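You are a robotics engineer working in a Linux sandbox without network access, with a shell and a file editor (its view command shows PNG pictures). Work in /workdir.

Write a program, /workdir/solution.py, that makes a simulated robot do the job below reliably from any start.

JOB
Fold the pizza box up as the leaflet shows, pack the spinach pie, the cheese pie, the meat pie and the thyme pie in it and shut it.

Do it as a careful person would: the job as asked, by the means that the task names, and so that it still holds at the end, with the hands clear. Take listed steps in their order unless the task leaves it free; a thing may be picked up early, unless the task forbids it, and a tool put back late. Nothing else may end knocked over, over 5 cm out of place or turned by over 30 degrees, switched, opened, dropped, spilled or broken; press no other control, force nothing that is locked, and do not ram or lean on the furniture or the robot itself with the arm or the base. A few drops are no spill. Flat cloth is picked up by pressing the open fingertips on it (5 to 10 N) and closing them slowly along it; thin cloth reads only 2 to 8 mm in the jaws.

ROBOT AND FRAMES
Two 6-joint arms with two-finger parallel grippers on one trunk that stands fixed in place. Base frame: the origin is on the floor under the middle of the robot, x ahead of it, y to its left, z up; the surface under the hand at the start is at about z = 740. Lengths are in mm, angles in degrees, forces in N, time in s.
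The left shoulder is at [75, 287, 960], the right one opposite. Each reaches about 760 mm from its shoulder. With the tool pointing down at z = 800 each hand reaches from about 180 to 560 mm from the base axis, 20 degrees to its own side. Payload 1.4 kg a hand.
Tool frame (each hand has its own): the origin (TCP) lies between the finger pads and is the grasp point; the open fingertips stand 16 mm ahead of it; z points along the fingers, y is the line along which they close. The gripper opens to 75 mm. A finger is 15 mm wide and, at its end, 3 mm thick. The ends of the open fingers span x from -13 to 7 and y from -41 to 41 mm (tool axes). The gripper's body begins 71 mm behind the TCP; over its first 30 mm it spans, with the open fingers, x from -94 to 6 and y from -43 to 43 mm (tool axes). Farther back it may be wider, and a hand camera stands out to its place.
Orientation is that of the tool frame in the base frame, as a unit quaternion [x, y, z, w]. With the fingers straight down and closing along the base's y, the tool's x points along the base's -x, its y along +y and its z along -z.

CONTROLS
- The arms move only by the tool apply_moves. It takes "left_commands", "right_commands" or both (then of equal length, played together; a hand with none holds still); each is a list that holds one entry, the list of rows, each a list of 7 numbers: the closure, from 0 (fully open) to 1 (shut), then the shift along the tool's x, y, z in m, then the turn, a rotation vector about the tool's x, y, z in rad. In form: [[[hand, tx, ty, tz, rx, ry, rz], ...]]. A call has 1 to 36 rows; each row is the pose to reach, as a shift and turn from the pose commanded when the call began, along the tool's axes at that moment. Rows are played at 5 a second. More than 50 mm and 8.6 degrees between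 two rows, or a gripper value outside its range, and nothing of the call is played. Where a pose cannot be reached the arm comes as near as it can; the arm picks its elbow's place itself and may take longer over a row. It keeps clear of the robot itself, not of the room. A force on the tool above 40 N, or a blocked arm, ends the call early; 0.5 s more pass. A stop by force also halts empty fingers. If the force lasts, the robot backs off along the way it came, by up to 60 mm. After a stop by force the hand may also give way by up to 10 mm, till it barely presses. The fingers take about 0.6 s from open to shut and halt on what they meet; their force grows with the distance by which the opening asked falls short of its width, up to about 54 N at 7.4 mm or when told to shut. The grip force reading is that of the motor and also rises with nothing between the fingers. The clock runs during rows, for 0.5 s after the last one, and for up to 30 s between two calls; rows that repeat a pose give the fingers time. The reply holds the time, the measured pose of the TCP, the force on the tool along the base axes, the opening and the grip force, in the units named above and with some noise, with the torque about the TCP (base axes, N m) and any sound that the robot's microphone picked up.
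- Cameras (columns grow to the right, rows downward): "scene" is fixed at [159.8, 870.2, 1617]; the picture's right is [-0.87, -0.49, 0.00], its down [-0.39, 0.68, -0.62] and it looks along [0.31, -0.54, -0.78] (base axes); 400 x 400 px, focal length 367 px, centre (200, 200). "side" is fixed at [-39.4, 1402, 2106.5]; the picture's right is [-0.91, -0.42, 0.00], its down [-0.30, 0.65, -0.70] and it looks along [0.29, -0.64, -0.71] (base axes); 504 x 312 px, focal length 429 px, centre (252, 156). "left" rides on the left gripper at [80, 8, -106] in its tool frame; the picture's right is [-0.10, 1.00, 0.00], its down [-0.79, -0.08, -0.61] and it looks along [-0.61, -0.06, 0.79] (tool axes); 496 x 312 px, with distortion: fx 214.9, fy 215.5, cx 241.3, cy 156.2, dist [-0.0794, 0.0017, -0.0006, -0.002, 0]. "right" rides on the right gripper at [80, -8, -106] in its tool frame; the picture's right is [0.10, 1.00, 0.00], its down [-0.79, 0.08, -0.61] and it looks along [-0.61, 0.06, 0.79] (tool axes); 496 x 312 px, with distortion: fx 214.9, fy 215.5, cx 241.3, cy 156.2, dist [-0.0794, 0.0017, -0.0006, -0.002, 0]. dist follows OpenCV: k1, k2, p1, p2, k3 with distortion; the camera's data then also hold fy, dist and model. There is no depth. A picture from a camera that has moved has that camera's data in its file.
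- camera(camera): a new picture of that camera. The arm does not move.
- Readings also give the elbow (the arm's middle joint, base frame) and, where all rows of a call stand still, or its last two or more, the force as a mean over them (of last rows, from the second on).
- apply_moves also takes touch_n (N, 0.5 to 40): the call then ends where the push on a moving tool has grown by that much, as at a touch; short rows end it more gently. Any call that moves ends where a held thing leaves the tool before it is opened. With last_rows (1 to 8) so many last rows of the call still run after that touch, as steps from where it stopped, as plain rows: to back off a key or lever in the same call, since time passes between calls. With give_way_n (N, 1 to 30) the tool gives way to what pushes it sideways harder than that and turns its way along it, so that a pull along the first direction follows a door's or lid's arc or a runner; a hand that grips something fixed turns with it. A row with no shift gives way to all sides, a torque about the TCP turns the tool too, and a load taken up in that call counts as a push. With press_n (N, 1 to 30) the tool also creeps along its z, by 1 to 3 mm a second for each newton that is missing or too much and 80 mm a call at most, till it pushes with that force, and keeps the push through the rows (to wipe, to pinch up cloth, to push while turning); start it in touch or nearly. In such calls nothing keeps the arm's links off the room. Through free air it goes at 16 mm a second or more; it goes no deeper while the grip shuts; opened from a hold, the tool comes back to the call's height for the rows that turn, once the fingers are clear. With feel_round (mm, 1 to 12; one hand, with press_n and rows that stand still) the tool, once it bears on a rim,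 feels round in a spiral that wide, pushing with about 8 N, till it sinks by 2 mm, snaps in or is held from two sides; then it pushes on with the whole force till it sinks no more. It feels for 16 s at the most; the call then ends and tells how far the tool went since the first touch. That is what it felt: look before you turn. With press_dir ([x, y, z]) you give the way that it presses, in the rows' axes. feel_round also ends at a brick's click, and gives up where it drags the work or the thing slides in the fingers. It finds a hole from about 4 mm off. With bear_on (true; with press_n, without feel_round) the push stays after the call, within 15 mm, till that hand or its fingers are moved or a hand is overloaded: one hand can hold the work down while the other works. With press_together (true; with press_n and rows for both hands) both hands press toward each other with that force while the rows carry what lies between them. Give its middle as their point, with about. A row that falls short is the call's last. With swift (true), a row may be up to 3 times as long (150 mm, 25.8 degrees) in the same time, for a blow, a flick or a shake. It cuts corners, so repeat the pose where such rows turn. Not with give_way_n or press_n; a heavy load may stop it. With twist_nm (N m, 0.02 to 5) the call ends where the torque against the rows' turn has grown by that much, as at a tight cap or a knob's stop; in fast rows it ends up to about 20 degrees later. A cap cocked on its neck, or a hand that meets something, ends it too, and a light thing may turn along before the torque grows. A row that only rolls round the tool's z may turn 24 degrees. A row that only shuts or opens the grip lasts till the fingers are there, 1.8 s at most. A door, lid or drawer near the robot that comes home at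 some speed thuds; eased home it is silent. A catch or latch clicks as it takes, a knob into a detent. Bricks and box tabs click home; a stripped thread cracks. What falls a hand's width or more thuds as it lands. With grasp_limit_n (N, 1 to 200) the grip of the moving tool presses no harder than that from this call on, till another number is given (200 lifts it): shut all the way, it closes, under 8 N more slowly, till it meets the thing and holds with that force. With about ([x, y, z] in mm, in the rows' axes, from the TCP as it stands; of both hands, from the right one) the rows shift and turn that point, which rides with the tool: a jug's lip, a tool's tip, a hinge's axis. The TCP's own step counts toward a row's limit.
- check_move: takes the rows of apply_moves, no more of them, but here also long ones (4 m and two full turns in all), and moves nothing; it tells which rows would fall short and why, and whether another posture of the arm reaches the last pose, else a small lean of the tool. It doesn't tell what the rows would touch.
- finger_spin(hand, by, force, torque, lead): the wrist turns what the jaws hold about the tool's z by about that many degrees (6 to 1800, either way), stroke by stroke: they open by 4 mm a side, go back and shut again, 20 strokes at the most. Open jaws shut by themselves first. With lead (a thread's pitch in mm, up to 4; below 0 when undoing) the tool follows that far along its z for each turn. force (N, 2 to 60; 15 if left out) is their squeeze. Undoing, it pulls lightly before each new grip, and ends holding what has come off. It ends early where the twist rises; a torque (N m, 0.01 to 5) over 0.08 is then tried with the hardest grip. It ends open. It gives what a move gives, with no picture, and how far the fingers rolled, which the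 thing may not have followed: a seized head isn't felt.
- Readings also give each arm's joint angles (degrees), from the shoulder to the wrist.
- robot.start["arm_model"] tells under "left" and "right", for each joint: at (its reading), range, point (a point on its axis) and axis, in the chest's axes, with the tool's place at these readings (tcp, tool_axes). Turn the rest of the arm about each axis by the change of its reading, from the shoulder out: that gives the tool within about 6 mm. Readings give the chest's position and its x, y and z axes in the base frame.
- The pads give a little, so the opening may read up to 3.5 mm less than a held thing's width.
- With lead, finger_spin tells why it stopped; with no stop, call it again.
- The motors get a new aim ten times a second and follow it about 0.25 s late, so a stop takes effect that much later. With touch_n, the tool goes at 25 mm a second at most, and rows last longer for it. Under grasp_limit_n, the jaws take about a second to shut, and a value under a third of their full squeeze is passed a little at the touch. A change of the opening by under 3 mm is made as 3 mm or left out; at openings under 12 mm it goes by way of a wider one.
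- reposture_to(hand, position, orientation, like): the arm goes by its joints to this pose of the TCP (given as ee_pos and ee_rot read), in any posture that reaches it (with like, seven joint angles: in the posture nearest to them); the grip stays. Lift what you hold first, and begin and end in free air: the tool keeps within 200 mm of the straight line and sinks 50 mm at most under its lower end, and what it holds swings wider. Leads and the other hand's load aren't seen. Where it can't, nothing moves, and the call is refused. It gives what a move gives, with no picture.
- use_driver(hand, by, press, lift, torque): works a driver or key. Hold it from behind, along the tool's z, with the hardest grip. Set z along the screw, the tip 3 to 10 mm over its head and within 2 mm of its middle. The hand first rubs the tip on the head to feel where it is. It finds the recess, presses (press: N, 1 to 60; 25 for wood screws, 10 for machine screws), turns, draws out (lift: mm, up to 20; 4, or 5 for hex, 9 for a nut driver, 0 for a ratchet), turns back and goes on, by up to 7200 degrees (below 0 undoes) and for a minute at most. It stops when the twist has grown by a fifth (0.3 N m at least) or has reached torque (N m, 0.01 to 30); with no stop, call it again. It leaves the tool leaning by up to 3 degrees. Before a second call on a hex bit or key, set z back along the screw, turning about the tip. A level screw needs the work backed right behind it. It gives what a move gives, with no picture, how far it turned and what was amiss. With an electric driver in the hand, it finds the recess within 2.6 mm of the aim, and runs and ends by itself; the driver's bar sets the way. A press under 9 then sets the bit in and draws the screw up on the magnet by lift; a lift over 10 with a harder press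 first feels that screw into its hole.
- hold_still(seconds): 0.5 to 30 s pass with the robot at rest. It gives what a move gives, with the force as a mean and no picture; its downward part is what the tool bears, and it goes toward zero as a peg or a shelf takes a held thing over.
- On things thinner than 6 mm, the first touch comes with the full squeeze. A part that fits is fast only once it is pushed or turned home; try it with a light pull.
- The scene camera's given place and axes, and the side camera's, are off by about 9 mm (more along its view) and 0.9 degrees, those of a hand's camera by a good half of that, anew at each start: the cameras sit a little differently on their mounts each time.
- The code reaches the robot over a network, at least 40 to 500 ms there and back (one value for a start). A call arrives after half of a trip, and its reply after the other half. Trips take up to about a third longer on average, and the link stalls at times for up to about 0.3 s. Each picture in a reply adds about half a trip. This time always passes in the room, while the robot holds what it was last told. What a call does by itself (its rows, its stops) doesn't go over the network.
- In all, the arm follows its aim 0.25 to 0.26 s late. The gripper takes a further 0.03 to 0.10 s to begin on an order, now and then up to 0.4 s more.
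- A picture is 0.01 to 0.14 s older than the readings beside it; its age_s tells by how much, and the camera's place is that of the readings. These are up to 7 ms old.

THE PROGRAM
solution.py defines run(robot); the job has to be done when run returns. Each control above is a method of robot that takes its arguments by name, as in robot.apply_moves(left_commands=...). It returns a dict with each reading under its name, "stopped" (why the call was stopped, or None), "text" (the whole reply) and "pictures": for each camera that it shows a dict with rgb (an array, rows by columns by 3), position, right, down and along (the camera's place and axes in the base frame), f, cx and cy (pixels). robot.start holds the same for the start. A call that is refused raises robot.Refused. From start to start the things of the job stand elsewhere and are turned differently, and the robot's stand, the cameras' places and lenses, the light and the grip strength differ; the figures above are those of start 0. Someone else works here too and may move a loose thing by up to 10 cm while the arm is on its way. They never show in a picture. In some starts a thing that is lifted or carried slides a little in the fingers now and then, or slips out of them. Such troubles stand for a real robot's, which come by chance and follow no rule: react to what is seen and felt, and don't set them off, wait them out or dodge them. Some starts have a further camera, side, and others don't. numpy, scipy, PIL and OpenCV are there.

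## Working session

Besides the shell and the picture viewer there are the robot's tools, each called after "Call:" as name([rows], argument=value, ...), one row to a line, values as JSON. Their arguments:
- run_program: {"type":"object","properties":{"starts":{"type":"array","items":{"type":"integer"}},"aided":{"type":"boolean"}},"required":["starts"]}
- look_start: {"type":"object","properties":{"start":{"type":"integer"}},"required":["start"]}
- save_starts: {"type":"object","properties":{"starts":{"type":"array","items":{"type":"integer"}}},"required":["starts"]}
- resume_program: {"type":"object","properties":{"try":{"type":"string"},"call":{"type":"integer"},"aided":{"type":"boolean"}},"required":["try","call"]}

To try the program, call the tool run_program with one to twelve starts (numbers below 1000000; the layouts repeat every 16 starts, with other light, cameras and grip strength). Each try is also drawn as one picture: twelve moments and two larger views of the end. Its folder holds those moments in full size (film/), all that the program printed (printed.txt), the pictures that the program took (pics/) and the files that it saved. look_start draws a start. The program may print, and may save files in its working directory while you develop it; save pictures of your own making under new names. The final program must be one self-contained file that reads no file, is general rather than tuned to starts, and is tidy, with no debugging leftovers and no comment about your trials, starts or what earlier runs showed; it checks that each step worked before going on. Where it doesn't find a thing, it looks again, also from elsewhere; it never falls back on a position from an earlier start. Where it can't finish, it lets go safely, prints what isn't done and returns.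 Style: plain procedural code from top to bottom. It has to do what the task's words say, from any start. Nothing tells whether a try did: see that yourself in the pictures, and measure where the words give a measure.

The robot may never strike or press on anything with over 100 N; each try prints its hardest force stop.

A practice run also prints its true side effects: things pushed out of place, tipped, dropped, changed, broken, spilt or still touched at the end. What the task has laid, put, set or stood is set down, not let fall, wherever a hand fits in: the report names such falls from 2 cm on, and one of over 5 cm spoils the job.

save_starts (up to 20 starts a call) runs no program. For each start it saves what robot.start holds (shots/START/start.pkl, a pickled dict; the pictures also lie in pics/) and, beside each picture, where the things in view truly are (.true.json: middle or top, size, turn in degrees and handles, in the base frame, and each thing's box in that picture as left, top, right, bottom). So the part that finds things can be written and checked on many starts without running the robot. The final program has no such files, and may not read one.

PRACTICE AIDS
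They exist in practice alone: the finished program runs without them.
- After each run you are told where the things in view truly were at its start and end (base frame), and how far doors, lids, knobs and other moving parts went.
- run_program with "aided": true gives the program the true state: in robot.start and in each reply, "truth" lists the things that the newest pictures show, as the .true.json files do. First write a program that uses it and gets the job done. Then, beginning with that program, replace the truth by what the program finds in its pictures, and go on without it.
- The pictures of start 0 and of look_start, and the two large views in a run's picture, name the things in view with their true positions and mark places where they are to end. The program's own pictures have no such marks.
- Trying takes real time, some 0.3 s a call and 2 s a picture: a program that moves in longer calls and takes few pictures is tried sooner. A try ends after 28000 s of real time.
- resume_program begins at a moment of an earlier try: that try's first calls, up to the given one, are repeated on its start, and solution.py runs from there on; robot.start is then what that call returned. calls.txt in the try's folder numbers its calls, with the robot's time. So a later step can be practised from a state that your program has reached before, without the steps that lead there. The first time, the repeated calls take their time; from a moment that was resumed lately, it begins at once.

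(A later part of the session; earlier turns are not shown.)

```bash
cd /workdir; cat src/00_head.py src/10_arm.py src/20_box.py
```

```text
"""Folds a pizza box from its flat blank, packs four pies into it and shuts it."""
from types import SimpleNamespace

import cv2
import numpy as np
from scipy.spatial.transform import Rotation

TABLE = 740.0
HANDS = ("left", "right")
UP = np.array([0.0, 0.0, 1.0])


class Failed(Exception):
    """A step could not be done."""


# ---------------------------------------------------------------- small geometry

def turn(axis, degrees):
    x, y, z = axis
    c, s = np.cos(np.radians(degrees)), np.sin(np.radians(degrees))
    k = 1 - c
    return np.array([[c + x * x * k, x * y * k - z * s, x * z * k + y * s],
                     [y * x * k + z * s, c + y * y * k, y * z * k - x * s],
                     [z * x * k - y * s, z * y * k + x * s, c + z * z * k]])


def from_vector(degrees):
    size = np.linalg.norm(degrees)
    return turn(np.asarray(degrees) / size, size) if size > 1e-9 else np.eye(3)


def to_vector(R):
    return np.degrees(Rotation.from_matrix(R).as_rotvec())


def unit(v):
    v = np.asarray(v, float)
    return v / (np.linalg.norm(v, axis=-1, keepdims=True) + 1e-12)


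def cross(a, b):
    return np.stack([a[..., 1] * b[..., 2] - a[..., 2] * b[..., 1],
                     a[..., 2] * b[..., 0] - a[..., 0] * b[..., 2],
                     a[..., 0] * b[..., 1] - a[..., 1] * b[..., 0]], -1)


def tool_axes(z, y):
    """The tool's axes with the fingers along z, closing as nearly along y as may be."""
    z = unit(z)
    x = unit(cross(np.asarray(y, float), z))
    return np.array([x, cross(z, x), z]).T


# ---------------------------------------------------------------- the arms

JOINTS = [0, 1, 3, 4, 5, 6]
LINK_MASS = np.array([1.2, 0.8, 0.45, 0.4, 0.7])
# How an arm differs from its readings: joint offsets, joint scale, sag per N m,
# place and lean of its foot, place and lean of its camera.
OFFSET, SCALE, SAG, FOOT, MOUNT = slice(0, 6), slice(6, 12), slice(12, 16), slice(16, 22), slice(22, 28)
ARM_MEAN = np.r_[np.zeros(12), 0.0, 0.4, 0.6, 0.3, np.zeros(12)]
ARM_SPREAD = np.r_[[2.0] * 3, [3.0] * 3, [1.0] * 6, 0.2, 0.4, 0.6, 0.6, 9, 7, 4, 1, 1.2, 1, 4, 4, 4, 0.5, 0.5, 0.5]
MID_JOINTS = np.array([0, 20, 90, 60, 90, 0])


def make_arm(start, hand):
    model = start["arm_model"][hand]
    chest, axes = np.array(start["chest position"]), np.array(start["chest axes"]).T
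    return SimpleNamespace(
        at=np.array(model["at"])[JOINTS], range=np.array(model["range"])[JOINTS],
        points=np.array(model["point"])[JOINTS] @ axes.T + chest,
        axes=unit(np.array(model["axis"])[JOINTS] @ axes.T), tcp=axes @ model["tcp"] + chest,
        R=Rotation.from_matrix(axes @ np.array(model["tool_axes"]).T).as_matrix())


def forward(arm, q):
    """The tool's place and axes, and each joint's place and axis, at these joint angles."""
    R, t = np.eye(3), np.zeros(3)
    points, axes = np.empty((6, 3)), np.empty((6, 3))
    for i in range(6):
        points[i], axes[i] = R @ arm.points[i] + t, R @ arm.axes[i]
        R = R @ turn(arm.axes[i], q[i] - arm.at[i])
        t = points[i] - R @ arm.points[i]
    return R @ arm.tcp + t, R @ arm.R, points, axes


def weight_torques(p, R, points, axes):
    centres = np.vstack([(points[1:4] + points[2:5]) / 2, points[5], p + R @ [-40, 0, -80]])
    arms = [LINK_MASS[j - 1:] @ (centres[j - 1:] - points[j]) for j in range(1, 5)]
    return 9.81e-3 * (cross(np.array(arms), -UP) * axes[1:5]).sum(1)


def true_forward(arm, errors, q):
    """Where the tool truly is when the joints read q."""
    sag = np.r_[0, errors[SAG] * weight_torques(*forward(arm, q)), 0]
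    p, R, points, axes = forward(arm, q + errors[OFFSET] + errors[SCALE] * (q - MID_JOINTS) / 100 + sag)
    lean, foot = from_vector(errors[FOOT][3:]), arm.points[0]
    shift = foot + errors[FOOT][:3] - lean @ foot
    return lean @ p + shift, lean @ R, points @ lean.T + shift, axes @ lean.T


def error_effects(arm, errors, q, point):
    """Shift (mm) and turn (degrees) of a point on the tool for a unit of each of the arm's errors."""
    p, R, points, axes = true_forward(arm, errors, q)
    joint = np.vstack([np.radians(cross(axes, point - points)).T, axes.T])
    foot = np.eye(6)
    foot[:3, 3:] = np.radians(cross(np.eye(3), point - arm.points[0])).T
    return np.hstack([joint, joint * (q - MID_JOINTS) / 100, joint[:, 1:5] * weight_torques(p, R, points, axes),
                      foot, np.zeros((6, 6))])


def inverse(arm, errors, p, R, q):
    """Joint readings that bring the tool truly to a pose, and how far they fall short of it."""
    for _ in range(40):
        now, axes_now, points, axes = true_forward(arm, errors, q)
        miss = np.r_[p - now, 3.5 * to_vector(R @ axes_now.T)]
        if np.linalg.norm(miss) < 0.1:
            break
        J = np.vstack([np.radians(cross(axes, now - points)).T, 3.5 * axes.T])
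        step = np.linalg.solve(J.T @ J + 0.005 * np.eye(6), J.T @ miss)
        moved = np.clip(q + step * min(1, 25 / np.abs(step).max()), arm.range[:, 0] + 1, arm.range[:, 1] - 1)
        if np.abs(moved - q).max() < 0.005:
            break
        q = moved
    return q, np.linalg.norm(miss)


# ---------------------------------------------------------------- the blank
# Flat, in mm from the middle of its bottom: u across it, v along it toward the lid.

HALF_CARD = 1.5


def mirrored(points):
    return [(-u, v) for u, v in points[::-1]]


def symmetric(points):
    return points + mirrored(points)


SIDE = [(96.5, -98.3), (149.7, -98.3), (149.7, 98.3), (96.5, 98.3)]
BACK_EAR = [(98.8, 98.3), (147.9, 98.3), (147.9, 137.5), (138.3, 159), (98.8, 159)]
FRONT_EAR = [(u, -v) for u, v in BACK_EAR[::-1]]
WING = [(91.9, 163), (103, 167.6), (116.6, 180.4), (126.6, 195.6), (135, 212.6), (135, 326), (91.9, 341.6)]
INNER = [(36, -213.5), (38, -216.5), (68, -216.5), (70, -213.5), (90.6, -213.5), (93.4, -161.5)]
# Each panel: what it hangs on, a point of its crease, the crease's axis, its outline.
PANELS = {
    "bottom": (None, None, None, symmetric([(96.5, -101.6), (96.5, 101.6)])),
    "far side": ("bottom", (96.5, 0), (0, -1), SIDE),
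    "near side": ("bottom", (-96.5, 0), (0, 1), mirrored(SIDE)),
    "far front ear": ("far side", (123, -98.3), (-1, 0), FRONT_EAR),
    "near front ear": ("near side", (-123, -98.3), (-1, 0), mirrored(FRONT_EAR)),
    "far back ear": ("far side", (123, 98.3), (1, 0), BACK_EAR),
    "near back ear": ("near side", (-123, 98.3), (1, 0), mirrored(BACK_EAR)),
    "front": ("bottom", (0, -101.6), (-1, 0), symmetric([(96, -154.8), (96, -101.6)])),
    "top": ("front", (0, -154.8), (-1, 0), symmetric([(93.4, -161.5), (93.4, -154.8)])),
    "inner": ("top", (0, -161.5), (-1, 0), symmetric(INNER)),
    "back": ("bottom", (0, 101.6), (1, 0), symmetric([(95.5, 101.6), (95.5, 154.6)])),
    "lid": ("back", (0, 154.6), (1, 0), symmetric([(91.9, 154.6), (91.9, 348.2)])),
    "far wing": ("lid", (91.9, 270), (0, -1), WING),
    "near wing": ("lid", (-91.9, 270), (0, 1), mirrored(WING)),
    "flap": ("lid", (0, 348.2), (1, 0), symmetric([(85.7, 348.2), (74.4, 392.5)])),
}
NAMES = list(PANELS)
OUTLINES = [np.array(panel[3], float) for panel in PANELS.values()]
# The box's state: x, y and heading of its bottom, then the angle of each crease.
CREASE = {name: 2 + k for k, name in enumerate(NAMES) if k}


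def hangs_on(name, other):
    return name is not None and (name == other or hangs_on(PANELS[name][0], other))


CARRIES = np.array([[hangs_on(name, other) for other in NAMES[1:]] for name in NAMES], float)


def panel_frames(box):
    """For each panel the turn and shift that take it from the flat blank to its place."""
    R, t = np.empty((len(NAMES), 3, 3)), np.empty((len(NAMES), 3))
    R[0], t[0] = turn(UP, box[2]), (box[0], box[1], TABLE + HALF_CARD)
    for name, index in CREASE.items():
        parent, point, axis, _ = PANELS[name]
        k, j, point = index - 2, NAMES.index(parent), np.array([*point, 0.0])
        R[k] = R[j] @ turn((*axis, 0), box[index])
        t[k] = t[j] + R[j] @ point - R[k] @ point
    return R, t


def placed(frames, panel, local):
    return np.einsum("nij,nj->ni", frames[0][panel], local) + frames[1][panel]


def within(outline, points):
    a, b = outline[:, None], np.roll(outline, -1, 0)[:, None]
    spans = (a[..., 1] > points[:, 1]) != (b[..., 1] > points[:, 1])
    x = a[..., 0] + (points[:, 1] - a[..., 1]) * (b[..., 0] - a[..., 0]) / (b[..., 1] - a[..., 1] + 1e-12)
    return (spans & (points[:, 0] < x)).sum(0) % 2 == 1


def first_card(frames, eye, points):
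    """On each ray from the eye through a point: how far (1 at the point) the first card lies, and which."""
    nearest, which = np.full(len(points), np.inf), np.full(len(points), -1)
    for k, outline in enumerate(OUTLINES):
        origin, rays = (eye - frames[1][k]) @ frames[0][k], (points - eye) @ frames[0][k]
        for face in (-HALF_CARD, HALF_CARD):
            far = (face - origin[2]) / (rays[:, 2] + 1e-12)
            met = (far > 0) & (far < nearest) & within(outline, origin[:2] + far[:, None] * rays[:, :2])
            nearest[met], which[met] = far[met], k
    return nearest, which


def edge_points(spacing):
    rows = []
    for k, outline in enumerate(OUTLINES):
        for a, b in zip(outline, np.roll(outline, -1, 0)):
            count = int(np.linalg.norm(b - a) / spacing)
            rows += [(k, *(a + (b - a) * (i + 0.5) / count), 0, *unit(b - a), 0) for i in range(count)]
    rows = np.array(rows)
    return rows[:, 0].astype(int), rows[:, 1:4], rows[:, 4:7]


EDGE_PANEL, EDGE_POINT, EDGE_WAY = edge_points(5.0)
```

```bash
cd /workdir; cat src/30_see.py
```

```text
# ---------------------------------------------------------------- seeing
# One estimate with its covariance holds the box, both arms' errors and the fixed cameras' errors.

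BOX = slice(0, 17)
PART = {"left": slice(17, 45), "right": slice(45, 73), "scene": slice(73, 79), "side": slice(79, 85)}
FIXED_SPREAD = np.array([8, 8, 8, 0.7, 0.7, 0.7])
PICTURE_SPREAD = np.array([0.6, 0.6, 0.6, 0.15, 0.15, 0.2])
TIP_CORNER = np.array([[6.5, -40.0, 15.0], [6.5, 40.0, 15.0]])


def project(view, points):
    d = (points - view.eye) @ view.R
    x, y = d[..., 0] / np.maximum(d[..., 2], 1), d[..., 1] / np.maximum(d[..., 2], 1)
    k1, k2, p1, p2, k3 = view.dist
    r2 = np.minimum(x * x + y * y, 4)
    radial = 1 + r2 * (k1 + r2 * (k2 + r2 * k3))
    u = x * radial + 2 * p1 * x * y + p2 * (r2 + 2 * x * x)
    v = y * radial + 2 * p2 * x * y + p1 * (r2 + 2 * y * y)
    return np.stack([u, v], -1) * view.focal + view.centre, d[..., 2]


def sample(image, pixels):
    pixels = pixels.astype(np.float32)
    return cv2.remap(image, pixels[..., 0], pixels[..., 1], cv2.INTER_LINEAR,
                     borderMode=cv2.BORDER_CONSTANT, borderValue=(np.nan,) * 3)


def make_view(job, camera, picture):
    rgb = cv2.GaussianBlur(picture["rgb"].astype(np.float32), (0, 0), 0.6)
    view = SimpleNamespace(
        camera=camera, rgb=rgb, light=rgb.max(2), tan=(rgb[..., 0] - rgb[..., 2]) / (rgb[..., 0] + rgb[..., 2] + 10),
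        told_eye=np.array(picture["position"]), dist=picture.get("dist", np.zeros(5)),
        told_R=Rotation.from_matrix(np.array([picture[k] for k in ("right", "down", "along")]).T).as_matrix(),
        focal=np.array([picture["f"], picture.get("fy", picture["f"])]),
        centre=np.array([picture["cx"], picture["cy"]]), q={hand: job.q[hand].copy() for hand in HANDS},
        opening={hand: job.reading[hand + "_opening"] for hand in HANDS})
    aim_view(job, view, job.x)
    return view


def aim_view(job, view, x, jitter=np.zeros(6)):
    """Sets where the camera truly was, given the estimate x."""
    errors = x[PART[view.camera]]
    if view.camera in HANDS:
        arm, q = job.arm[view.camera], view.q[view.camera]
        told_p, told_R = forward(arm, q)[:2]
        view.tool_p, view.tool_R = true_forward(arm, errors, q)[:2]
        view.eye = view.tool_p + view.tool_R @ ((view.told_eye - told_p) @ told_R + errors[MOUNT][:3])
        view.R = view.tool_R @ from_vector(errors[MOUNT][3:]) @ told_R.T @ view.told_R
    else:
        view.eye, view.R = view.told_eye + errors[:3], from_vector(errors[3:]) @ view.told_R
    view.eye, view.R = view.eye + jitter[:3], from_vector(jitter[3:]) @ view.R


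def camera_effects(job, view, x):
    """Shift and turn of the camera for a unit of each number of the estimate."""
    effects = np.zeros((6, len(x)))
    if view.camera in HANDS:
        own = error_effects(job.arm[view.camera], x[PART[view.camera]], view.q[view.camera], view.eye)
        own[:, MOUNT] = np.kron(np.eye(2), view.tool_R)
        effects[:, PART[view.camera]] = own
    else:
        effects[:, PART[view.camera]] = np.eye(6)
    return effects


def pixel_slopes(view, points, normals):
    """Pixels that each point moves along its normal for a mm along each axis."""
    here = project(view, points)[0]
    return np.stack([((project(view, points + 0.1 * step)[0] - here) * normals).sum(1) * 10 for step in np.eye(3)], 1)


def camera_rows(view, points, slopes):
    return -np.hstack([slopes, np.radians(cross(points - view.eye, slopes))])


def box_rows(frames, panel, points, slopes):
    pivots = placed(frames, np.arange(1, len(NAMES)), np.array([(*PANELS[n][1], 0) for n in NAMES[1:]], float))
    axes = np.einsum("nij,nj->ni", frames[0][1:], np.array([(*PANELS[n][2], 0) for n in NAMES[1:]], float))
    folds = (cross(axes, points[:, None] - pivots) * slopes[:, None]).sum(2) * CARRIES[panel]
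    heading = (cross(UP, points - frames[1][0]) * slopes).sum(1)
    return np.c_[slopes[:, :2], np.radians(heading), np.radians(folds)]


def arm_capsules(job, hand, q):
    p, R, points, _ = true_forward(job.arm[hand], job.x[PART[hand]], q)
    tool = np.array([[-44, 0, -200], [-44, 0, -90], [-40, 0, -60], [0, 0, 0], [-20, 0, -100], [85, 0, -105]]) @ R.T + p
    return [(points[0], points[1], 60), (points[1], points[2], 55), (points[2], points[3], 55),
            (points[3], points[4], 55), (tool[0], tool[1], 50), (tool[2], tool[3], 45), (tool[4], tool[5], 20)]


def behind_arms(job, view, points):
    hidden = np.zeros(len(points), bool)
    rays, far = unit(points - view.eye), np.linalg.norm(points - view.eye, axis=1)
    for hand in HANDS:
        for a, b, radius in arm_capsules(job, hand, view.q[hand])[:3 if hand == view.camera else 7]:
            centres = np.linspace(a, b, 8) - view.eye
            along = np.clip(rays @ centres.T, 0, far[:, None])
            hidden |= ((centres ** 2).sum(1) - 2 * along * (rays @ centres.T) + along ** 2 < radius ** 2).any(1)
    return hidden


def seen_edges(job, view, frames):
    """Points of the box's outline against its background, with their pixels and outward normals."""
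    k = EDGE_PANEL
    points = placed(frames, k, EDGE_POINT)
    way = np.einsum("nij,nj->ni", frames[0][k], EDGE_WAY)
    face = frames[0][k][:, :, 2]
    out = unit(cross(points - view.eye, way))
    out *= np.sign((out * cross(way, face)).sum(1))[:, None]
    points = points + HALF_CARD * face * np.sign((out * face).sum(1))[:, None]
    pixels, depth = project(view, points)
    height, width = view.tan.shape
    ok = (depth > 40) & (pixels > 3).all(1) & (pixels < (width - 4, height - 4)).all(1)
    for gap in (1.0, 6.0):
        ok[ok] = np.isinf(first_card(frames, view.eye, points[ok] + gap * out[ok])[0])
    ok[ok] = ~behind_arms(job, view, points[ok])
    k, points, way, out, pixels = k[ok], points[ok], way[ok], out[ok], pixels[ok]
    normals = unit((project(view, points + way)[0] - pixels)[:, ::-1] * (1, -1))
    normals *= np.sign(((project(view, points + out)[0] - pixels) * normals).sum(1))[:, None]
    return k, points, pixels, normals


def find_edges(view, pixels, normals, reach):
    """How far along each normal the card's colour ends, and whether it is seen to."""
    steps = np.arange(-np.max(reach) - 3, np.max(reach) + 3.01, 0.5)
    line = pixels[:, None] + steps[None, :, None] * normals[:, None]
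    tan, light = sample(view.tan, line), sample(view.light, line)
    fall = np.nan_to_num(tan[:, :-12] + tan[:, 2:-10] - tan[:, 12:] - tan[:, 10:-2]) / 2
    fall[~(np.minimum(light[:, :-12], light[:, 12:]) > 65) | (np.abs(steps[6:-6]) > reach[:, None])] = 0
    best, rows = np.argmax(np.minimum(fall, 0.16 + 0.1 * fall) - 0.04 * np.abs(steps[6:-6]) / reach[:, None], 1), np.arange(len(fall))
    part = tan[rows[:, None], best[:, None] + np.arange(13)]
    share = np.clip((part - part[:, -1:]) / (part[:, :1] - part[:, -1:] + 1e-6), 0, 1)
    shift = steps[best] + (share.sum(1) - 0.5) * 0.5
    return np.nan_to_num(shift), (fall[rows, best] > 0.09) & np.isfinite(shift)


def fit_views(job, views, reaches=(24, 24, 16, 10, 6, 4, 3, 3)):
    """Fits the estimate to the box's edges in these views. Gives it, its covariance and the share of edges met."""
    size, extra = len(job.x), 6 * len(views)
    prior = np.r_[job.x, np.zeros(extra)]
    P = np.diag(np.r_[np.zeros(size), np.tile(PICTURE_SPREAD ** 2, len(views))])
    P[:size, :size] = job.P
    known = np.linalg.inv(P)
    x, fitted = prior.copy(), P
    for reach in reaches:
        frames, blocks = panel_frames(x[BOX]), []
        for i, view in enumerate(views):
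            own = slice(size + 6 * i, size + 6 * i + 6)
            aim_view(job, view, x[:size], x[own])
            panel, points, pixels, normals = seen_edges(job, view, frames)
            if not len(panel):
                continue
            slopes = pixel_slopes(view, points, normals)
            J = np.zeros((len(panel), len(x)))
            J[:, own] = camera_rows(view, points, slopes)
            J[:, :size] = J[:, own] @ camera_effects(job, view, x[:size])
            J[:, BOX] = box_rows(frames, panel, points, slopes)
            window = np.clip(3 * np.sqrt(((J @ P) * J).sum(1)), 3, reach)
            shift, found = find_edges(view, pixels, normals, window)
            noise = np.hypot(0.4, 0.5 * np.linalg.norm(slopes, axis=1))
            lit = sample(view.light, pixels[:, None])[:, 0] > 65
            blocks.append((J, shift, found, np.maximum(noise, window / 6), panel, lit))
        if not blocks:
            return job.x, job.P, np.zeros((len(NAMES), 2))
        J, shift, found, noise, panel, lit = (np.concatenate(part) for part in zip(*blocks))
        step = np.zeros(len(x))
        for _ in range(6):
            weight = found / (noise ** 2 + (shift - J @ step) ** 2 / 2) / 6
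            info = known + J.T @ (J * weight[:, None])
            step = np.linalg.solve(info, J.T @ (weight * shift) + known @ (prior - x))
        x, fitted = x + step, np.linalg.inv(info)
    met = found & (np.abs(shift - J @ step) < 2.5 * noise)
    counts = np.c_[np.bincount(panel, met, len(NAMES)), np.bincount(panel, lit | met, len(NAMES))]
    for i, view in enumerate(views):
        aim_view(job, view, x[:size], x[size + 6 * i:size + 6 * i + 6])
    return x[:size], fitted[:size, :size], counts


def measure(job, rows, misses, noise):
    """Takes linear measurements into the estimate."""
    rows = np.atleast_2d(rows)
    gain = job.P @ rows.T @ np.linalg.inv(rows @ job.P @ rows.T + np.diag(np.ones(len(rows)) * noise ** 2))
    job.x = job.x + gain @ np.atleast_1d(misses)
    job.P = job.P - gain @ rows @ job.P
    job.P = (job.P + job.P.T) / 2


def fingertip_pixels(view):
    """The ends of the two open fingers in a hand's picture, or None where they don't stand out."""
    tips = []
    for left, right in ((140, 215), (265, 345)):
        light = cv2.resize(view.light[95:200, left:right], None, fx=4, fy=4, interpolation=cv2.INTER_LINEAR)
        level, dark = np.percentile(light[:240], 70), np.percentile(light[320:], 25)
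        for _ in range(2):
            labels = cv2.connectedComponents((light < min((level + dark) / 2, dark + 60)).astype(np.uint8))[1]
            if not labels[340:].any():
                return None
            finger = labels == np.bincount(labels[340:][labels[340:] > 0]).argmax()
            top = np.nonzero(finger.any(1))[0][0]
            if not 16 <= top < 300 or not 12 < finger[top + 6].sum() < 32 or not 40 < finger[top + 60].sum() < 100:
                return None
            column = np.nonzero(finger[top + 6])[0].mean()
            level = np.median(light[top - 16:top - 8, max(int(column) - 12, 0):int(column) + 12])
        tips.append(((column + 0.5) / 4 - 0.5 + left, top / 4 - 0.5 + 95))
    return np.array(tips) if 100 < tips[1][0] - tips[0][0] < 142 else None


def learn_mount(job, view):
    """Learns from the fingertips in its picture how a hand's camera sits on the hand."""
    tips = fingertip_pixels(view) if view.opening[view.camera] > 74 else None
    if tips is None:
        return False
    aim_view(job, view, job.x)
    points = np.repeat(TIP_CORNER @ view.tool_R.T + view.tool_p, 2, 0)
    normals = np.tile(np.eye(2), (2, 1))
    rows = np.zeros((4, len(job.x)))
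    rows[:, PART[view.camera]][:, MOUNT] = \
        camera_rows(view, points, pixel_slopes(view, points, normals)) @ np.kron(np.eye(2), view.tool_R)
    measure(job, rows, (tips - project(view, points[::2])[0]).ravel(), 0.6)
    return True


def loosen(job, index, spread, value=None):
    """Lets a number of the box's state be less sure, or sets it anew."""
    if value is not None:
        job.x[index] = value
        job.P[index, :] = job.P[:, index] = 0
    job.P[index, index] += spread ** 2


def find_blank(job, view):
    """The flat blank's likeliest x, y and heading in a view, and how well it fits there (1 at best)."""
    cell, corner = 5.0, np.array([-100.0, -600.0])
    grid = np.stack(np.meshgrid(np.arange(220), np.arange(340), indexing="ij"), -1) * cell + corner
    points = np.concatenate([grid, np.full((*grid.shape[:2], 1), TABLE + 3)], -1)
    pixels, depth = project(view, points)
    tan, light = sample(view.tan, pixels), sample(view.light, pixels)
    known = (depth > 50) & (light > 60) & ~behind_arms(job, view, points.reshape(-1, 3)).reshape(depth.shape)
    if known.sum() < 500:
        return np.zeros(3), 0.0
    pale = np.percentile(tan[known], 15)
    card = np.where(known, np.clip((tan - pale - 0.13) / 0.06, -1, 1), 0).astype(np.float32)
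    best = (np.zeros(3), 0.0)
    for heading in np.arange(-60, 61, 2.0):
        shape = np.zeros((181, 181), np.uint8)
        for outline in OUTLINES:
            corners = (outline @ turn(UP, heading)[:2, :2].T / cell + 90)[:, ::-1]
            cv2.fillPoly(shape, [np.round(corners * 16).astype(np.int32)], 1, shift=4)
        rim = cv2.dilate(shape, np.ones((13, 13), np.uint8)) - shape
        pattern = (shape / shape.sum() - rim / rim.sum()).astype(np.float32) / 2
        score = cv2.filter2D(card, -1, pattern, borderType=cv2.BORDER_CONSTANT)
        at = np.unravel_index(score.argmax(), score.shape)
        if score[at] > best[1]:
            best = (np.r_[grid[at], heading], float(score[at]))
    return best
```

```bash
cd /workdir; cat src/40_move.py
```

```text
# ---------------------------------------------------------------- moving
# Poses are true ones; the estimate of the arm's errors turns them into commands.

TIP = np.array([2.0, 0.0, 16.0])
STIFFNESS = np.array([80.0, 80.0, 80.0, 20.0, 10.0, 10.0])
TRUNK = (np.array([-150.0, -430.0, 800.0]), np.array([152.0, 430.0, 850.0]))


def begin(robot):
    start = robot.start
    job = SimpleNamespace(robot=robot, arm={hand: make_arm(start, hand) for hand in HANDS},
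                          q={}, aim={}, told={}, grip={}, tray=None)
    job.x = np.r_[np.zeros(17), ARM_MEAN, ARM_MEAN, np.zeros(12)]
    job.P = np.diag(np.r_[30, 30, 4, [0.2] * 14, ARM_SPREAD, ARM_SPREAD, FIXED_SPREAD, FIXED_SPREAD] ** 2)
    note(job, start)
    for hand in HANDS:
        resume(job, hand)
        job.grip[hand] = start[hand + "_opening"]
    return job


def note(job, reply):
    job.reading = reply
    for hand in HANDS:
        q = np.array(reply[hand + "_joint angles"])[JOINTS]
        p, R, points, axes = forward(job.arm[hand], q)
        J = np.radians(cross(axes, p - points)).T
        job.q[hand] = q + J.T @ np.linalg.solve(J @ J.T + 4 * np.eye(3), reply[hand + "_ee_pos"] - p)


def resume(job, hand):
    """Takes the pose that the arm has for the one commanded, as at the start or after a stop."""
    job.aim[hand] = job.q[hand].copy()
    job.told[hand] = forward(job.arm[hand], job.q[hand])[:2]


def pose(job, hand):
    return true_forward(job.arm[hand], job.x[PART[hand]], job.q[hand])[:2]


def aimed_pose(job, hand):
    return true_forward(job.arm[hand], job.x[PART[hand]], job.aim[hand])[:2]


def opening_of(job, hand):
    return job.reading[hand + "_opening"]


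def force_on(job, hand):
    return np.array(job.reading.get(hand + "_mean force", job.reading[hand + "_wrist_force"]))


def solve(job, hand, p, R, q=None):
    """The joint readings for a pose, or None if it is out of reach."""
    q, miss = inverse(job.arm[hand], job.x[PART[hand]], p, R, job.aim[hand] if q is None else q)
    return q if miss < 1 else None


def hand_points(opening):
    """Points on the hand behind its fingertips, in tool axes."""
    points = [(x, y, z) for x in (6, -44, -94) for y in (-43, 0, 43) for z in (-71, -101)]
    points += [(x, side * (opening / 2 + out), -60) for side in (-1, 1) for x, out in ((6, 20), (-35, 15), (-72, 8))]
    points += [(92, y, z) for y in (-22, 22) for z in (-92, -122)] + [(45, 0, -112)]
    points += [(-44 + 40 * np.cos(a), 40 * np.sin(a), z) for a in np.arange(6) * np.pi / 3 for z in (-140, -190)]
    return np.array(points)


def from_block(points, low, high):
    return np.linalg.norm(np.maximum(np.maximum(low - points, points - high), 0), axis=-1).min()


def from_capsule(points, a, b, radius):
    share = np.clip((points - a) @ (b - a) / ((b - a) @ (b - a)), 0, 1)
    return np.linalg.norm(points - a - share[:, None] * (b - a), axis=1).min() - radius


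def from_card(frames, points):
    return min(from_block((points - t) @ R, (*outline.min(0), -HALF_CARD), (*outline.max(0), HALF_CARD))
               for R, t, outline in zip(*frames, OUTLINES))


def clearance(job, hand, q, opening, frames, tips=False):
    """The room (mm) left between a hand and the robot, the table, the tray and the box."""
    p, R, joints, _ = true_forward(job.arm[hand], job.x[PART[hand]], q)
    points = hand_points(opening)
    if tips:
        points = np.vstack([points, [(x, y * opening / 2, z) for x, z in ((2, 16), (-25, -15)) for y in (-1, 1)]])
    points = points @ R.T + p
    other = HANDS[hand == "left"]
    room = [from_block(points, *TRUNK) - 25, from_block(joints[3:5], *TRUNK) - 70, points[:, 2].min() - TABLE - 8,
            from_capsule(points, joints[0] - 70 * UP, joints[1], 70), from_capsule(points, joints[1], joints[2], 55),
            from_card(frames, points) - 6]
    room += [from_capsule(points, a, b, radius + 12) for a, b, radius in arm_capsules(job, other, job.q[other])]
    if job.tray is not None:
        room.append(from_block((points - job.tray[0]) @ job.tray[1], -TRAY_BLOCK, TRAY_BLOCK) - 8)
    return min(room)


def ease(job, hand, poses):
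    """How much room and joint travel is left over a list of (place, axes, opening); below 0 it can't be done."""
    q, least, limits, frames = MID_JOINTS * 1.0, np.inf, job.arm[hand].range, panel_frames(job.x[BOX])
    for p, R, opening in poses:
        q = solve(job, hand, p, R, q)
        if q is None:
            return -np.inf
        travel_left = min((q - limits[:, 0]).min() - 3, (limits[:, 1] - q).min() - 3, (q[2] - 25) / 2)
        least = min(least, 2 * travel_left, clearance(job, hand, q, opening, frames))
        if least < 0:
            break
    return least


def choose(job, hand, styles, poses_of, enough=20):
    """The first of the styles whose poses leave enough room, else the roomiest that can be done, else None."""
    best, most = None, 0
    for style in styles:
        room = ease(job, hand, poses_of(style))
        if room >= enough:
            return style
        if room >= most:
            best, most = style, room
    return best


def downward(job, hand, point, lean, roll):
    """Tool axes with the fingers leaning out from the arm's foot toward a point, rolled about their length."""
    away = point - job.arm[hand].points[0]
    return turn(UP, np.degrees(np.arctan2(away[1], away[0]))) @ turn((0, 1, 0), -lean) @ turn(UP, roll) \
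        @ np.diag([-1.0, 1.0, -1.0])


def play(job, hand, steps, **options):
    """Plays a list of (joint readings, opening) as rows. Gives why it was stopped, or None."""
    steps = list(steps)
    while steps:
        (p0, R0), rows = job.told[hand], []
        while steps and len(rows) < 36 and (not rows or np.linalg.norm(rows[-1][4:]) < 2.5):
            q, opening = steps.pop(0)
            p, R = forward(job.arm[hand], q)[:2]
            rows.append([float(np.clip(1 - opening / 75, 0, 1)), *((p - p0) @ R0 / 1000).tolist(),
                         *np.radians(to_vector(R0.T @ R)).tolist()])
        commands = {hand + "_commands": [rows]}
        verdict = job.robot.check_move(**commands)["text"]
        if "fall short" in verdict:
            raise Failed(verdict)
        reply = job.robot.apply_moves(**commands, **options)
        note(job, reply)
        job.told[hand], job.aim[hand], job.grip[hand] = (p, R), q, opening
        if reply["stopped"]:
            resume(job, hand)
            return reply["stopped"]
    return None


def follow(job, hand, way, speed=10.0, spin=4.0, rest=1, **options):
    """Goes along straight lines through the poses of way, each (place, axes, opening)."""
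    q, (p0, R0), steps = job.aim[hand], aimed_pose(job, hand), []
    for p, R, opening in way:
        swing = to_vector(R @ R0.T)
        count = int(max(np.linalg.norm(p - p0) / speed, np.linalg.norm(swing) / spin)) + 1
        for share in np.arange(1, count + 1) / count:
            q = solve(job, hand, p0 + share * (p - p0), from_vector(share * swing) @ R0, q)
            if q is None:
                raise Failed("a pose is out of the %s arm's reach" % hand)
            steps.append((q, opening))
        p0, R0 = p, R
    return play(job, hand, steps + steps[-1:] * rest, **options)


def joint_steps(arm, q0, q):
    poses = [forward(arm, q0 + share * (q - q0))[:2] for share in np.linspace(0, 1, 11)]
    pace = max(max(np.linalg.norm(b[0] - a[0]) / 38, np.linalg.norm(to_vector(b[1] @ a[1].T)) / 7.5)
               for a, b in zip(poses, poses[1:]))
    count = int(10 * pace) + 1
    return [q0 + (q - q0) * (i + 1) / count for i in range(count)]


def travel(job, hand, p, R, opening):
    """Goes by the joints through free air, as high and as far out as it must."""
    q0, q = job.aim[hand], solve(job, hand, p, R, MID_JOINTS * 1.0)
    if q is None:
        raise Failed("a pose is out of the %s arm's reach" % hand)
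    frames, wide = panel_frames(job.x[BOX]), max(opening, job.grip[hand])
    needed = min(15, *(clearance(job, hand, end, wide, frames, True) - 3 for end in (q0, q)))
    paths = []
    for rise, out in ((0, 0), (6, 0), (12, 0), (4, 15), (20, 0), (12, 15), (8, 30), (30, 0), (20, 30), (42, 0)):
        lift = np.array([0, 0.6 * out - rise, -out, 0.6 * rise + 0.4 * out, 0, 0])
        stops = np.clip([q0, q0 + lift, q + lift, q] if rise else [q0, q], *(job.arm[hand].range + (1, -1)).T)
        path = [step for a, b in zip(stops, stops[1:]) for step in joint_steps(job.arm[hand], a, b)]
        paths.append((min(clearance(job, hand, step, wide, frames, True) for step in path), path))
        if paths[-1][0] >= needed:
            break
    room, path = max(paths, key=lambda option: option[0])
    if room < min(needed, 0) - 5:
        raise Failed("the %s hand has no free way" % hand)
    if play(job, hand, [(step, opening) for step in path + path[-1:] * 2]):
        raise Failed("the %s hand was stopped on its way" % hand)


def bearing(job, hand, p, R, force, point):
    """The pose to command so that the soft arm rests at (p, R) and pushes with this force at the point."""
    q = solve(job, hand, p, R)
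    if q is None:
        raise Failed("a pose is out of the %s arm's reach" % hand)
    arm, errors = job.arm[hand], job.x[PART[hand]]
    points, axes = true_forward(arm, errors, q)[2:]
    return true_forward(arm, errors, q + np.degrees(cross(axes, point - points) @ force / 1000 / STIFFNESS))[:2]


def pressing(job, hand, p, R, newtons, point):
    """As bearing, for a push down that spares the soft wrist as far as friction allows."""
    line = point - (p + R @ (-44, 0, -190))
    slant = line[:2] / -line[2]
    slant *= min(1, 0.35 / (np.linalg.norm(slant) + 1e-9))
    return bearing(job, hand, p, R, newtons * np.r_[slant, -1], point)


def settle(job, hand, p, R, opening, tries=2, within=1.0):
    """Takes out what the joints' friction leaves between the tool and a pose."""
    for _ in range(tries):
        now, axes = pose(job, hand)
        if np.linalg.norm(now - p) < within and np.linalg.norm(to_vector(R @ axes.T)) < 0.6 * within:
            break
        aim, aim_axes = aimed_pose(job, hand)
        follow(job, hand, [(aim + p - now, R @ axes.T @ aim_axes, opening)])


def look(job, *cameras):
    return [make_view(job, camera, job.robot.camera(camera=camera)["pictures"][camera]) for camera in cameras]
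```

```bash
cd /workdir; cat src/50_steps.py; cat src/80_dev.py; cat e14.py; cat mk.sh
```

```text
# ---------------------------------------------------------------- finding the box

TRAY_BLOCK = np.array([88.0, 98.0, 24.0])


def heading(job):
    return turn(UP, job.x[2])


def at(job, u, v, height):
    return heading(job) @ (u, v, 0) + (job.x[0], job.x[1], TABLE + height)


def observe(job, *cameras):
    views = look(job, *cameras)
    job.x, job.P, counts = fit_views(job, views)
    return views, counts


def unsettle(job, shift, swing):
    """Lets the box's place be less sure, as after it has been touched."""
    for index, spread in enumerate((shift, shift, swing)):
        loosen(job, index, spread)


def view_from(job, hand, target, distance, roll=0, least_lean=0):
    """Brings a hand to where its camera sees the target in the free half of its picture."""
    def poses_of(style):
        R = downward(job, hand, target, *style[:2])
        return [(target - R @ (style[2] * unit([-0.28, 0, 0.96]) + (80, 0, -106)), R, 75)]

    styles = [(lean, roll * share, distance + extra) for extra in (0, 60) for share in (1, 0.6, 0)
              for lean in range(least_lean, 61, 10)]
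    style = choose(job, hand, styles, poses_of, 25)
    if style is None:
        return False
    travel(job, hand, *poses_of(style)[0])
    return True


def square_roll(job, hand, target):
    """The roll that sets a hand's picture along the box."""
    away = target - job.arm[hand].points[0]
    return job.x[2] - np.degrees(np.arctan2(away[1], away[0]))


def survey(job, v, distance=260, hand="left"):
    target = at(job, 0, v, 0)
    view_from(job, hand, target, distance, square_roll(job, hand, target))
    return observe(job, hand, "scene")


def calibrate(job, hand, sights):
    for u, v, distance, roll, lean in sights:
        if view_from(job, hand, at(job, u, v, 0), distance, roll, lean):
            views = look(job, hand)
            learn_mount(job, views[0])
            job.x, job.P, _ = fit_views(job, views)


def felt_height(job, hand, local, height):
    """Learns from a point of the hand that rests on something at this height over the table."""
    p, R = pose(job, hand)
    point, row = p + R @ local, np.zeros(len(job.x))
    row[PART[hand]] = error_effects(job.arm[hand], job.x[PART[hand]], job.q[hand], point)[2]
    miss = TABLE + height - point[2]
    if abs(miss) < 8:
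        measure(job, row, miss, 0.8)


# ---------------------------------------------------------------- raising a flap that lies flat

WIDTH = {"near side": 53.2, "far side": 53.2, "near wing": 43.1, "far wing": 43.1, "flap": 44.3, "inner": 52.0}
PLACES = {"near side": (0, -30, 30, -60, 60), "far side": (0, -30, 30, -60, 60), "near wing": (0, -35, 35),
          "far wing": (0, -35, 35), "flap": (0, -45, 45), "inner": (0, -18, 18)}


def hinge(job, name, along):
    """A point on a crease, and the level direction from there out over its flap."""
    parent, point, axis, _ = PANELS[name]
    R, t = (part[NAMES.index(parent)] for part in panel_frames(job.x[BOX]))
    axis = np.array([*axis, 0.0])
    return R @ ((*point, 0) + along * axis) + t, unit(cross(UP, R @ axis))


def rising(out, degrees):
    return out * np.cos(np.radians(degrees)) + UP * np.sin(np.radians(degrees))


def jaws(out, side, tilt, inner_tip, opening):
    """The pose with one fingertip at a point and the other further out, the hand tilted inward."""
    R = tool_axes(rising(out, tilt - 90), side * rising(out, tilt))
    return inner_tip + rising(out, tilt) * opening / 2 - R @ TIP, R


def flap_site(job, hand, name, inset, gap, tilts):
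    """Where along a flap, which way round and how far tilted the hand can work on it, or None."""
    def poses_of(style):
        (crease, out), side, tilt = hinge(job, name, style[0]), *style[1:]
        tip = crease - inset * out
        return [(*jaws(out, side, 0, tip + 70 * UP, 75), 75), (*jaws(out, side, -3, tip, 75), 75),
                (*jaws(out, side, tilt + 3, tip - 6 * UP, gap), gap)]

    for tilt in tilts:
        style = choose(job, hand, [(along, side, tilt) for along in PLACES[name] for side in (1, -1)], poses_of)
        if style:
            return SimpleNamespace(hand=hand, name=name, along=style[0], side=style[1], tilt=tilt, extra=0.0)
    return None


def straddle(job, site, spare, wide):
    """Sets one fingertip a little beyond a flap's edge and the other on the card inside its crease."""
    hand, name = site.hand, site.name
    for above in (True, False):
        site.crease, site.out = hinge(job, name, site.along)
        angle = np.radians(job.x[CREASE[name]])
        site.reach = WIDTH[name] * np.cos(angle) + HALF_CARD * np.sin(angle)
        site.tip = site.crease + (site.reach + spare - wide) * site.out + HALF_CARD * UP
        p, R = jaws(site.out, site.side, LEVEL_TILT, site.tip, wide)
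        if above:
            travel(job, hand, p + (WIDTH[name] * np.sin(angle) + 45) * UP, R, wide)
            unsettle(job, 1.5, 0.3)
            observe(job, hand)
    follow(job, hand, [(p + 6 * UP, R, wide)], speed=12, grasp_limit_n=200)
    settle(job, hand, p + 6 * UP, R, wide, within=1.2)
    aim, axes = aimed_pose(job, hand)
    follow(job, hand, [(aim - 11 * UP, axes, wide)], speed=6)
    felt_height(job, hand, TIP, 1.2)


def pinned(job, site, tilt, gap, newtons, slant, share=0.0):
    """The pose to command for the inner fingertip to pin the card down, pushing inward by a share of that."""
    force = -newtons * ((1 + site.extra) * UP + slant * site.out)
    return bearing(job, site.hand, *jaws(site.out, site.side, tilt, site.tip, gap), force, site.tip + share * gap * site.out)


def pin(job, site, tilt, gap, newtons, slant, share, opening):
    """Pins the card down, and makes up for what the push then lacks."""
    follow(job, site.hand, [(*pinned(job, site, tilt, gap, newtons, slant, share), opening)], speed=14, rest=2)
    site.extra = float(np.clip(site.extra + 1 - (force_on(job, site.hand)[2] + 1.5) / newtons, -0.2, 0.3))


def leave(job, site, tilt, gap):
    """Eases off a flap, lets it spring back and rises."""
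    hand, out, side = site.hand, site.out, site.side
    follow(job, hand, [(*pinned(job, site, tilt, 75, 6, 0), 75)], speed=14, rest=2)
    follow(job, hand, [(*jaws(out, side, tilt, site.tip + 5 * UP, 75), 75)], speed=20, spin=6, rest=0)


def pinch_flap(job, site, inset):
    """Pinches a low flap's edge against a fingertip that pins the card, and tilts it up. Tells if it held."""
    hand, start = site.hand, job.x[CREASE[site.name]]
    wide = min(75, WIDTH[site.name] + inset + 10)
    straddle(job, site, 4.5, wide)
    gap = min(wide - 8, site.reach + inset)
    follow(job, hand, [(*pinned(job, site, LEVEL_TILT, wide, 11, 0.33, 0.45), wide)], speed=14, rest=0)
    site.tip = site.crease + (site.reach - gap) * site.out + HALF_CARD * UP
    follow(job, hand, [(*pinned(job, site, LEVEL_TILT, gap, 11, 0.33, 0.45), gap - 1)], rest=4)
    pin(job, site, LEVEL_TILT, gap, 25, 0.2, 0.1, gap - 1)
    follow(job, hand, [(*pinned(job, site, LEVEL_TILT, gap, 25, 0.2, 0.1), 0)], rest=3, grasp_limit_n=20)
    way = [(*pinned(job, site, tilt, gap, np.interp(tilt, (22, 45), (25, 16)), np.interp(tilt, (18, 45), (0.2, -0.3)), -0.2), 0)
           for tilt in np.linspace(0, site.tilt, int(site.tilt / 2.5))]
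    stopped = follow(job, hand, way, speed=30, spin=6, rest=15)
    held = not stopped and opening_of(job, hand) > WIDTH[site.name] - 16
    DEBUG(job, site, 'pinch')
    leave(job, site, site.tilt, gap)
    follow(job, hand, [(*jaws(site.out, site.side, 0, site.tip + 65 * UP, 75), 75)], speed=14, spin=6)
    loosen(job, CREASE[site.name], 6, max(start, 0.65 * (site.tilt + start + inset / 2 - 12) if held else 8))
    unsettle(job, 4, 1.2)
    return held


def fork_pose(site, depth, angle, tilt):
    """The pose whose outer pad has a flap's edge that deep, while the inner fingertip rides on its face."""
    out, width, slant = site.out, WIDTH[site.name], np.radians(angle - tilt)
    gap = min(width * np.cos(slant), depth / np.tan(slant)) + 3 * np.sin(slant)
    edge = site.crease + width * rising(out, angle) + HALF_CARD * np.sin(slant) * rising(out, tilt)
    return jaws(out, site.side, tilt, edge + depth * rising(out, tilt - 90) - gap * rising(out, tilt), gap)


def stand_flap(job, site):
    """Shuts the jaws on a flap that is part way up, which stands it between them, and tilts it inward."""
    hand, start = site.hand, job.x[CREASE[site.name]]
    straddle(job, site, 7, min(75, WIDTH[site.name] * np.cos(np.radians(start)) + 18))
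    start = job.x[CREASE[site.name]]
    depth = WIDTH[site.name] * np.sin(np.radians(start)) - HALF_CARD
    way = [(*fork_pose(site, depth, angle, 0), 0) for angle in np.linspace(start, 90, 20)]
    follow(job, hand, way[:1], rest=4, grasp_limit_n=22)
    follow(job, hand, way[1:], rest=2)
    way = [fork_pose(site, depth, 90 + tilt, tilt) for tilt in np.linspace(0, site.tilt, 10)]
    follow(job, hand, [(p - 3 * UP, R, 0) for p, R in way], rest=15, grasp_limit_n=45)
    held = opening_of(job, hand)
    DEBUG(job, site, 'stand')
    follow(job, hand, [(*way[4], 0), (*way[0], 0), (*way[0], 55)], rest=2)
    follow(job, hand, [(way[0][0] + 45 * UP, way[0][1], 55)], speed=14)
    loosen(job, CREASE[site.name], 8, 0.65 * (77 + site.tilt))
    unsettle(job, 6, 2)
    return held


def crease_flap(job, site, angle):
    """Pins the card well inside a standing flap and bends the flap over by closing the jaws, till it keeps its angle."""
    hand = site.hand
    straddle(job, site, max(4, 75 - CREASE_INSET - WIDTH[site.name] * np.cos(np.radians(job.x[CREASE[site.name]]))), 75)
    pin(job, site, 0, 75, 22, 0.2, 0, 75)
    inset, tilt, bend = (site.crease - site.tip) @ site.out, np.radians(site.tilt), np.radians(angle)
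    last = (inset * np.sin(bend) + HALF_CARD * (1 + np.cos(bend))) / np.sin(bend - tilt)
    way = [(*pinned(job, site, tilt, 75, 22, 0.2), 75) for tilt in np.linspace(0, site.tilt, 9)]
    way += [(*pinned(job, site, site.tilt, gap, 22, 0.2, np.interp(gap, (last, 70), (0.4, 0))), gap - 1.5)
            for gap in np.arange(last, 75, 3.2)[::-1]]
    follow(job, hand, way, speed=30, spin=6, rest=25)
    DEBUG(job, site, 'crease %.0f last %.1f inset %.0f' % (angle, last, inset))
    leave(job, site, site.tilt, last)
    site.tip = site.tip + 18 * site.out
    follow(job, hand, [(*jaws(site.out, site.side, 0, site.tip + 8 * UP, 75), 75),
                       (*jaws(site.out, site.side, 0, site.tip + 75 * UP, 75), 75)], speed=14, spin=6)
    loosen(job, CREASE[site.name], 8, 0.65 * (angle - 10))
    unsettle(job, 4, 1.2)


LEVEL_TILT, CREASE_INSET = -2.4, 52
# ---- development aids
import pickle, os
np.set_printoptions(precision=1,suppress=True,linewidth=220)
TRUE_NAME={'pizza box '+a:b for a,b in {'left side':'near side','right side':'far side','left front ear':'near front ear','right front ear':'far front ear','left back ear':'near back ear','right back ear':'far back ear','front wall':'front','wall top':'top','inner wall':'inner','back wall':'back','lid':'lid','left lid wing':'near wing','right lid wing':'far wing','lid flap':'flap'}.items()}
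SHORT={n:(''.join(w[0] for w in n.split()) if ' ' in n else n) for n in NAMES}
LOG=[]
def true_text(reply,skip0=True):
    T=reply.get('truth') or []
    return ' '.join(f"{SHORT[TRUE_NAME[t['name']]]}={t['now']:.1f}" for t in T if t['name'] in TRUE_NAME and (abs(t['now'])>0.6 or not skip0))+' |'+' '.join(f" {t['centre']} {t['yaw']} tilt {t['tilt']}" for t in T if t['name']=='pizza box')
class Spy:
    def __init__(s,robot): s.r=robot; s.start=robot.start; s.Refused=robot.Refused; s.n=0; s.last=robot.start; s.job=None; s.truth={}
    def __getattr__(s,name):
        def call(**kw):
            o=getattr(s.r,name)(**kw); s.n+=1
            if name=='camera':
                for t in o.get('truth') or []: s.truth[t['name']]=t
                LOG.append(dict(n=s.n,cam=kw['camera'],pic=o['pictures'][kw['camera']],read={k:v for k,v in s.last.items() if k not in('pictures','text')},truth=o.get('truth'),x=None if s.job is None else s.job.x.copy(),P=None if s.job is None else s.job.P.astype(np.float32)))
                s.cam=o
            elif 'left_ee_pos' in o:
                s.last=o
                extra=[l for l in o['text'].split('\n') if l.split(':')[0] not in o or 'sound' in l or 'heard' in l]
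                if o['stopped'] or extra: print('   #%d'%s.n,o['stopped'],extra)
            return o
        return call
def spy_begin(robot,state=None):
    spy=Spy(robot)
    if state is None: job=begin(spy)
    else:
        job=SimpleNamespace(**pickle.load(open(state,'rb'))); job.robot=spy; spy.n=job.n; spy.last=job.reading
    spy.job=job
    return job
def keep(job,tag=''):
    d={k:v for k,v in vars(job).items() if k!='robot'}; d['n']=job.robot.n; d['reading']={k:v for k,v in job.reading.items() if k!='pictures'}
    pickle.dump(d,open(f'state_{job.robot.n}.pkl','wb')); print('== kept',job.robot.n,tag)
def dump(): pickle.dump(LOG,open('log.pkl','wb'))
def to_box(job,p): return (p-[job.x[0],job.x[1],TABLE])@turn(UP,job.x[2])
def tell(job,hand,tag='',cam=None):
    p,R=pose(job,hand); a,Ra=aimed_pose(job,hand); o=job.reading; B=turn(UP,job.x[2])
    g=o[hand+'_opening']/2
    s=f"#{job.robot.n} {tag} tips {to_box(job,p+R@[2,-g,16])} {to_box(job,p+R@[2,g,16])} lag {(p-a)@B} {to_vector(R@Ra.T)@B} F {np.array(o.get(hand+'_mean force',o[hand+'_wrist_force']))@B} op {2*g} {o[hand+'_grip_force']}"
    if cam:
        look(job,cam); s+=' T: '+true_text(job.robot.cam)
    print(s)
def est(job): return str(job.x[:3])+' '+' '.join(f"{SHORT[n]}={job.x[i]:.0f}" for n,i in CREASE.items() if abs(job.x[i])>0.6)


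MOVES=[]
_play=play
def play(job,hand,steps,**o):
    s=_play(job,hand,steps,**o)
    MOVES.append(dict(x=job.x.copy(),n=job.robot.n,hand=hand,aim=steps[-1][0].copy(),q=job.q[hand].copy(),stop=s,read={k:v for k,v in job.reading.items() if k not in('pictures','text','truth')}))
    return s
def dump(): pickle.dump(LOG,open('log.pkl','wb')); pickle.dump(MOVES,open('moves.pkl','wb'))
def truth_of(job,name):
    for cam in('scene','left','right'):
        look(job,cam)
        for t in job.robot.cam.get('truth') or []:
            if TRUE_NAME.get(t['name'])==name: return t['now']
    return np.nan
def DEBUG(job,site,tag):
    h=site.hand; o=opening_of(job,h); p,R=pose(job,h)
    ui=(p+R@(TIP-(0,site.side*o/2,0))-site.crease)@site.out
    print(f"  #{job.robot.n} {SHORT[site.name]} {tag} tilt {np.degrees(np.arcsin(R[2,1]*site.side)):.0f}/{site.tilt} ui {ui:.0f} op {o:.1f}/{job.reading[h+'_grip_force']:.0f} F {force_on(job,h)@site.out:.0f},{force_on(job,h)[2]:.0f} x{site.extra:.2f} true {truth_of(job,site.name):.0f}",end='')
def after(job,name):
    survey(job,0 if 'side' in name else 270); print(f' -> est {job.x[CREASE[name]]:.0f} true {truth_of(job,name):.0f}')
def run(robot):
    job=spy_begin(robot); h='left'
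    try:
        v=make_view(job,'scene',robot.start['pictures']['scene'])
        job.x[:3]=find_blank(job,v)[0]; job.x,job.P,c=fit_views(job,[v])
        calibrate(job,h,[(0,60,330,0,0),(0,200,300,50,0),(0,-60,300,-60,0),(-40,30,260,-90,10),(-40,30,260,90,10)])
        for k,name in enumerate(('near side','far side','near wing','far wing','flap')):
          try:
            for i in range(7):
                a=job.x[CREASE[name]]; w=WIDTH[name]
                if a<3 and (i>0 or (k+int(job.x[0]/10))%2):
                    site=flap_site(job,h,name,20,70,(17,)); step=lambda:pinch_flap(job,site,24)
                elif a<19: site=flap_site(job,h,name,2,w,(45,38,30)); step=lambda:pinch_flap(job,site,2)
                elif a<55: site=flap_site(job,h,name,12,20,(30,24)); step=lambda:stand_flap(job,site)
                elif a<85: site=flap_site(job,h,name,52,30,(32,26)); step=lambda:crease_flap(job,site,150)
                else: break
                if not site: print(name,'no site',a); break
                step(); after(job,name)
          except Failed as e: print(name,e)
          keep(job)
    finally: dump()
#!/bin/bash
# usage: mk.sh main-file  -> solution.py with the dev aids
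cd /workdir; cat src/[0-7]*.py src/80_dev.py "$1" > solution.py; cat src/[0-7]*.py src/80_dev.py > core.py
```

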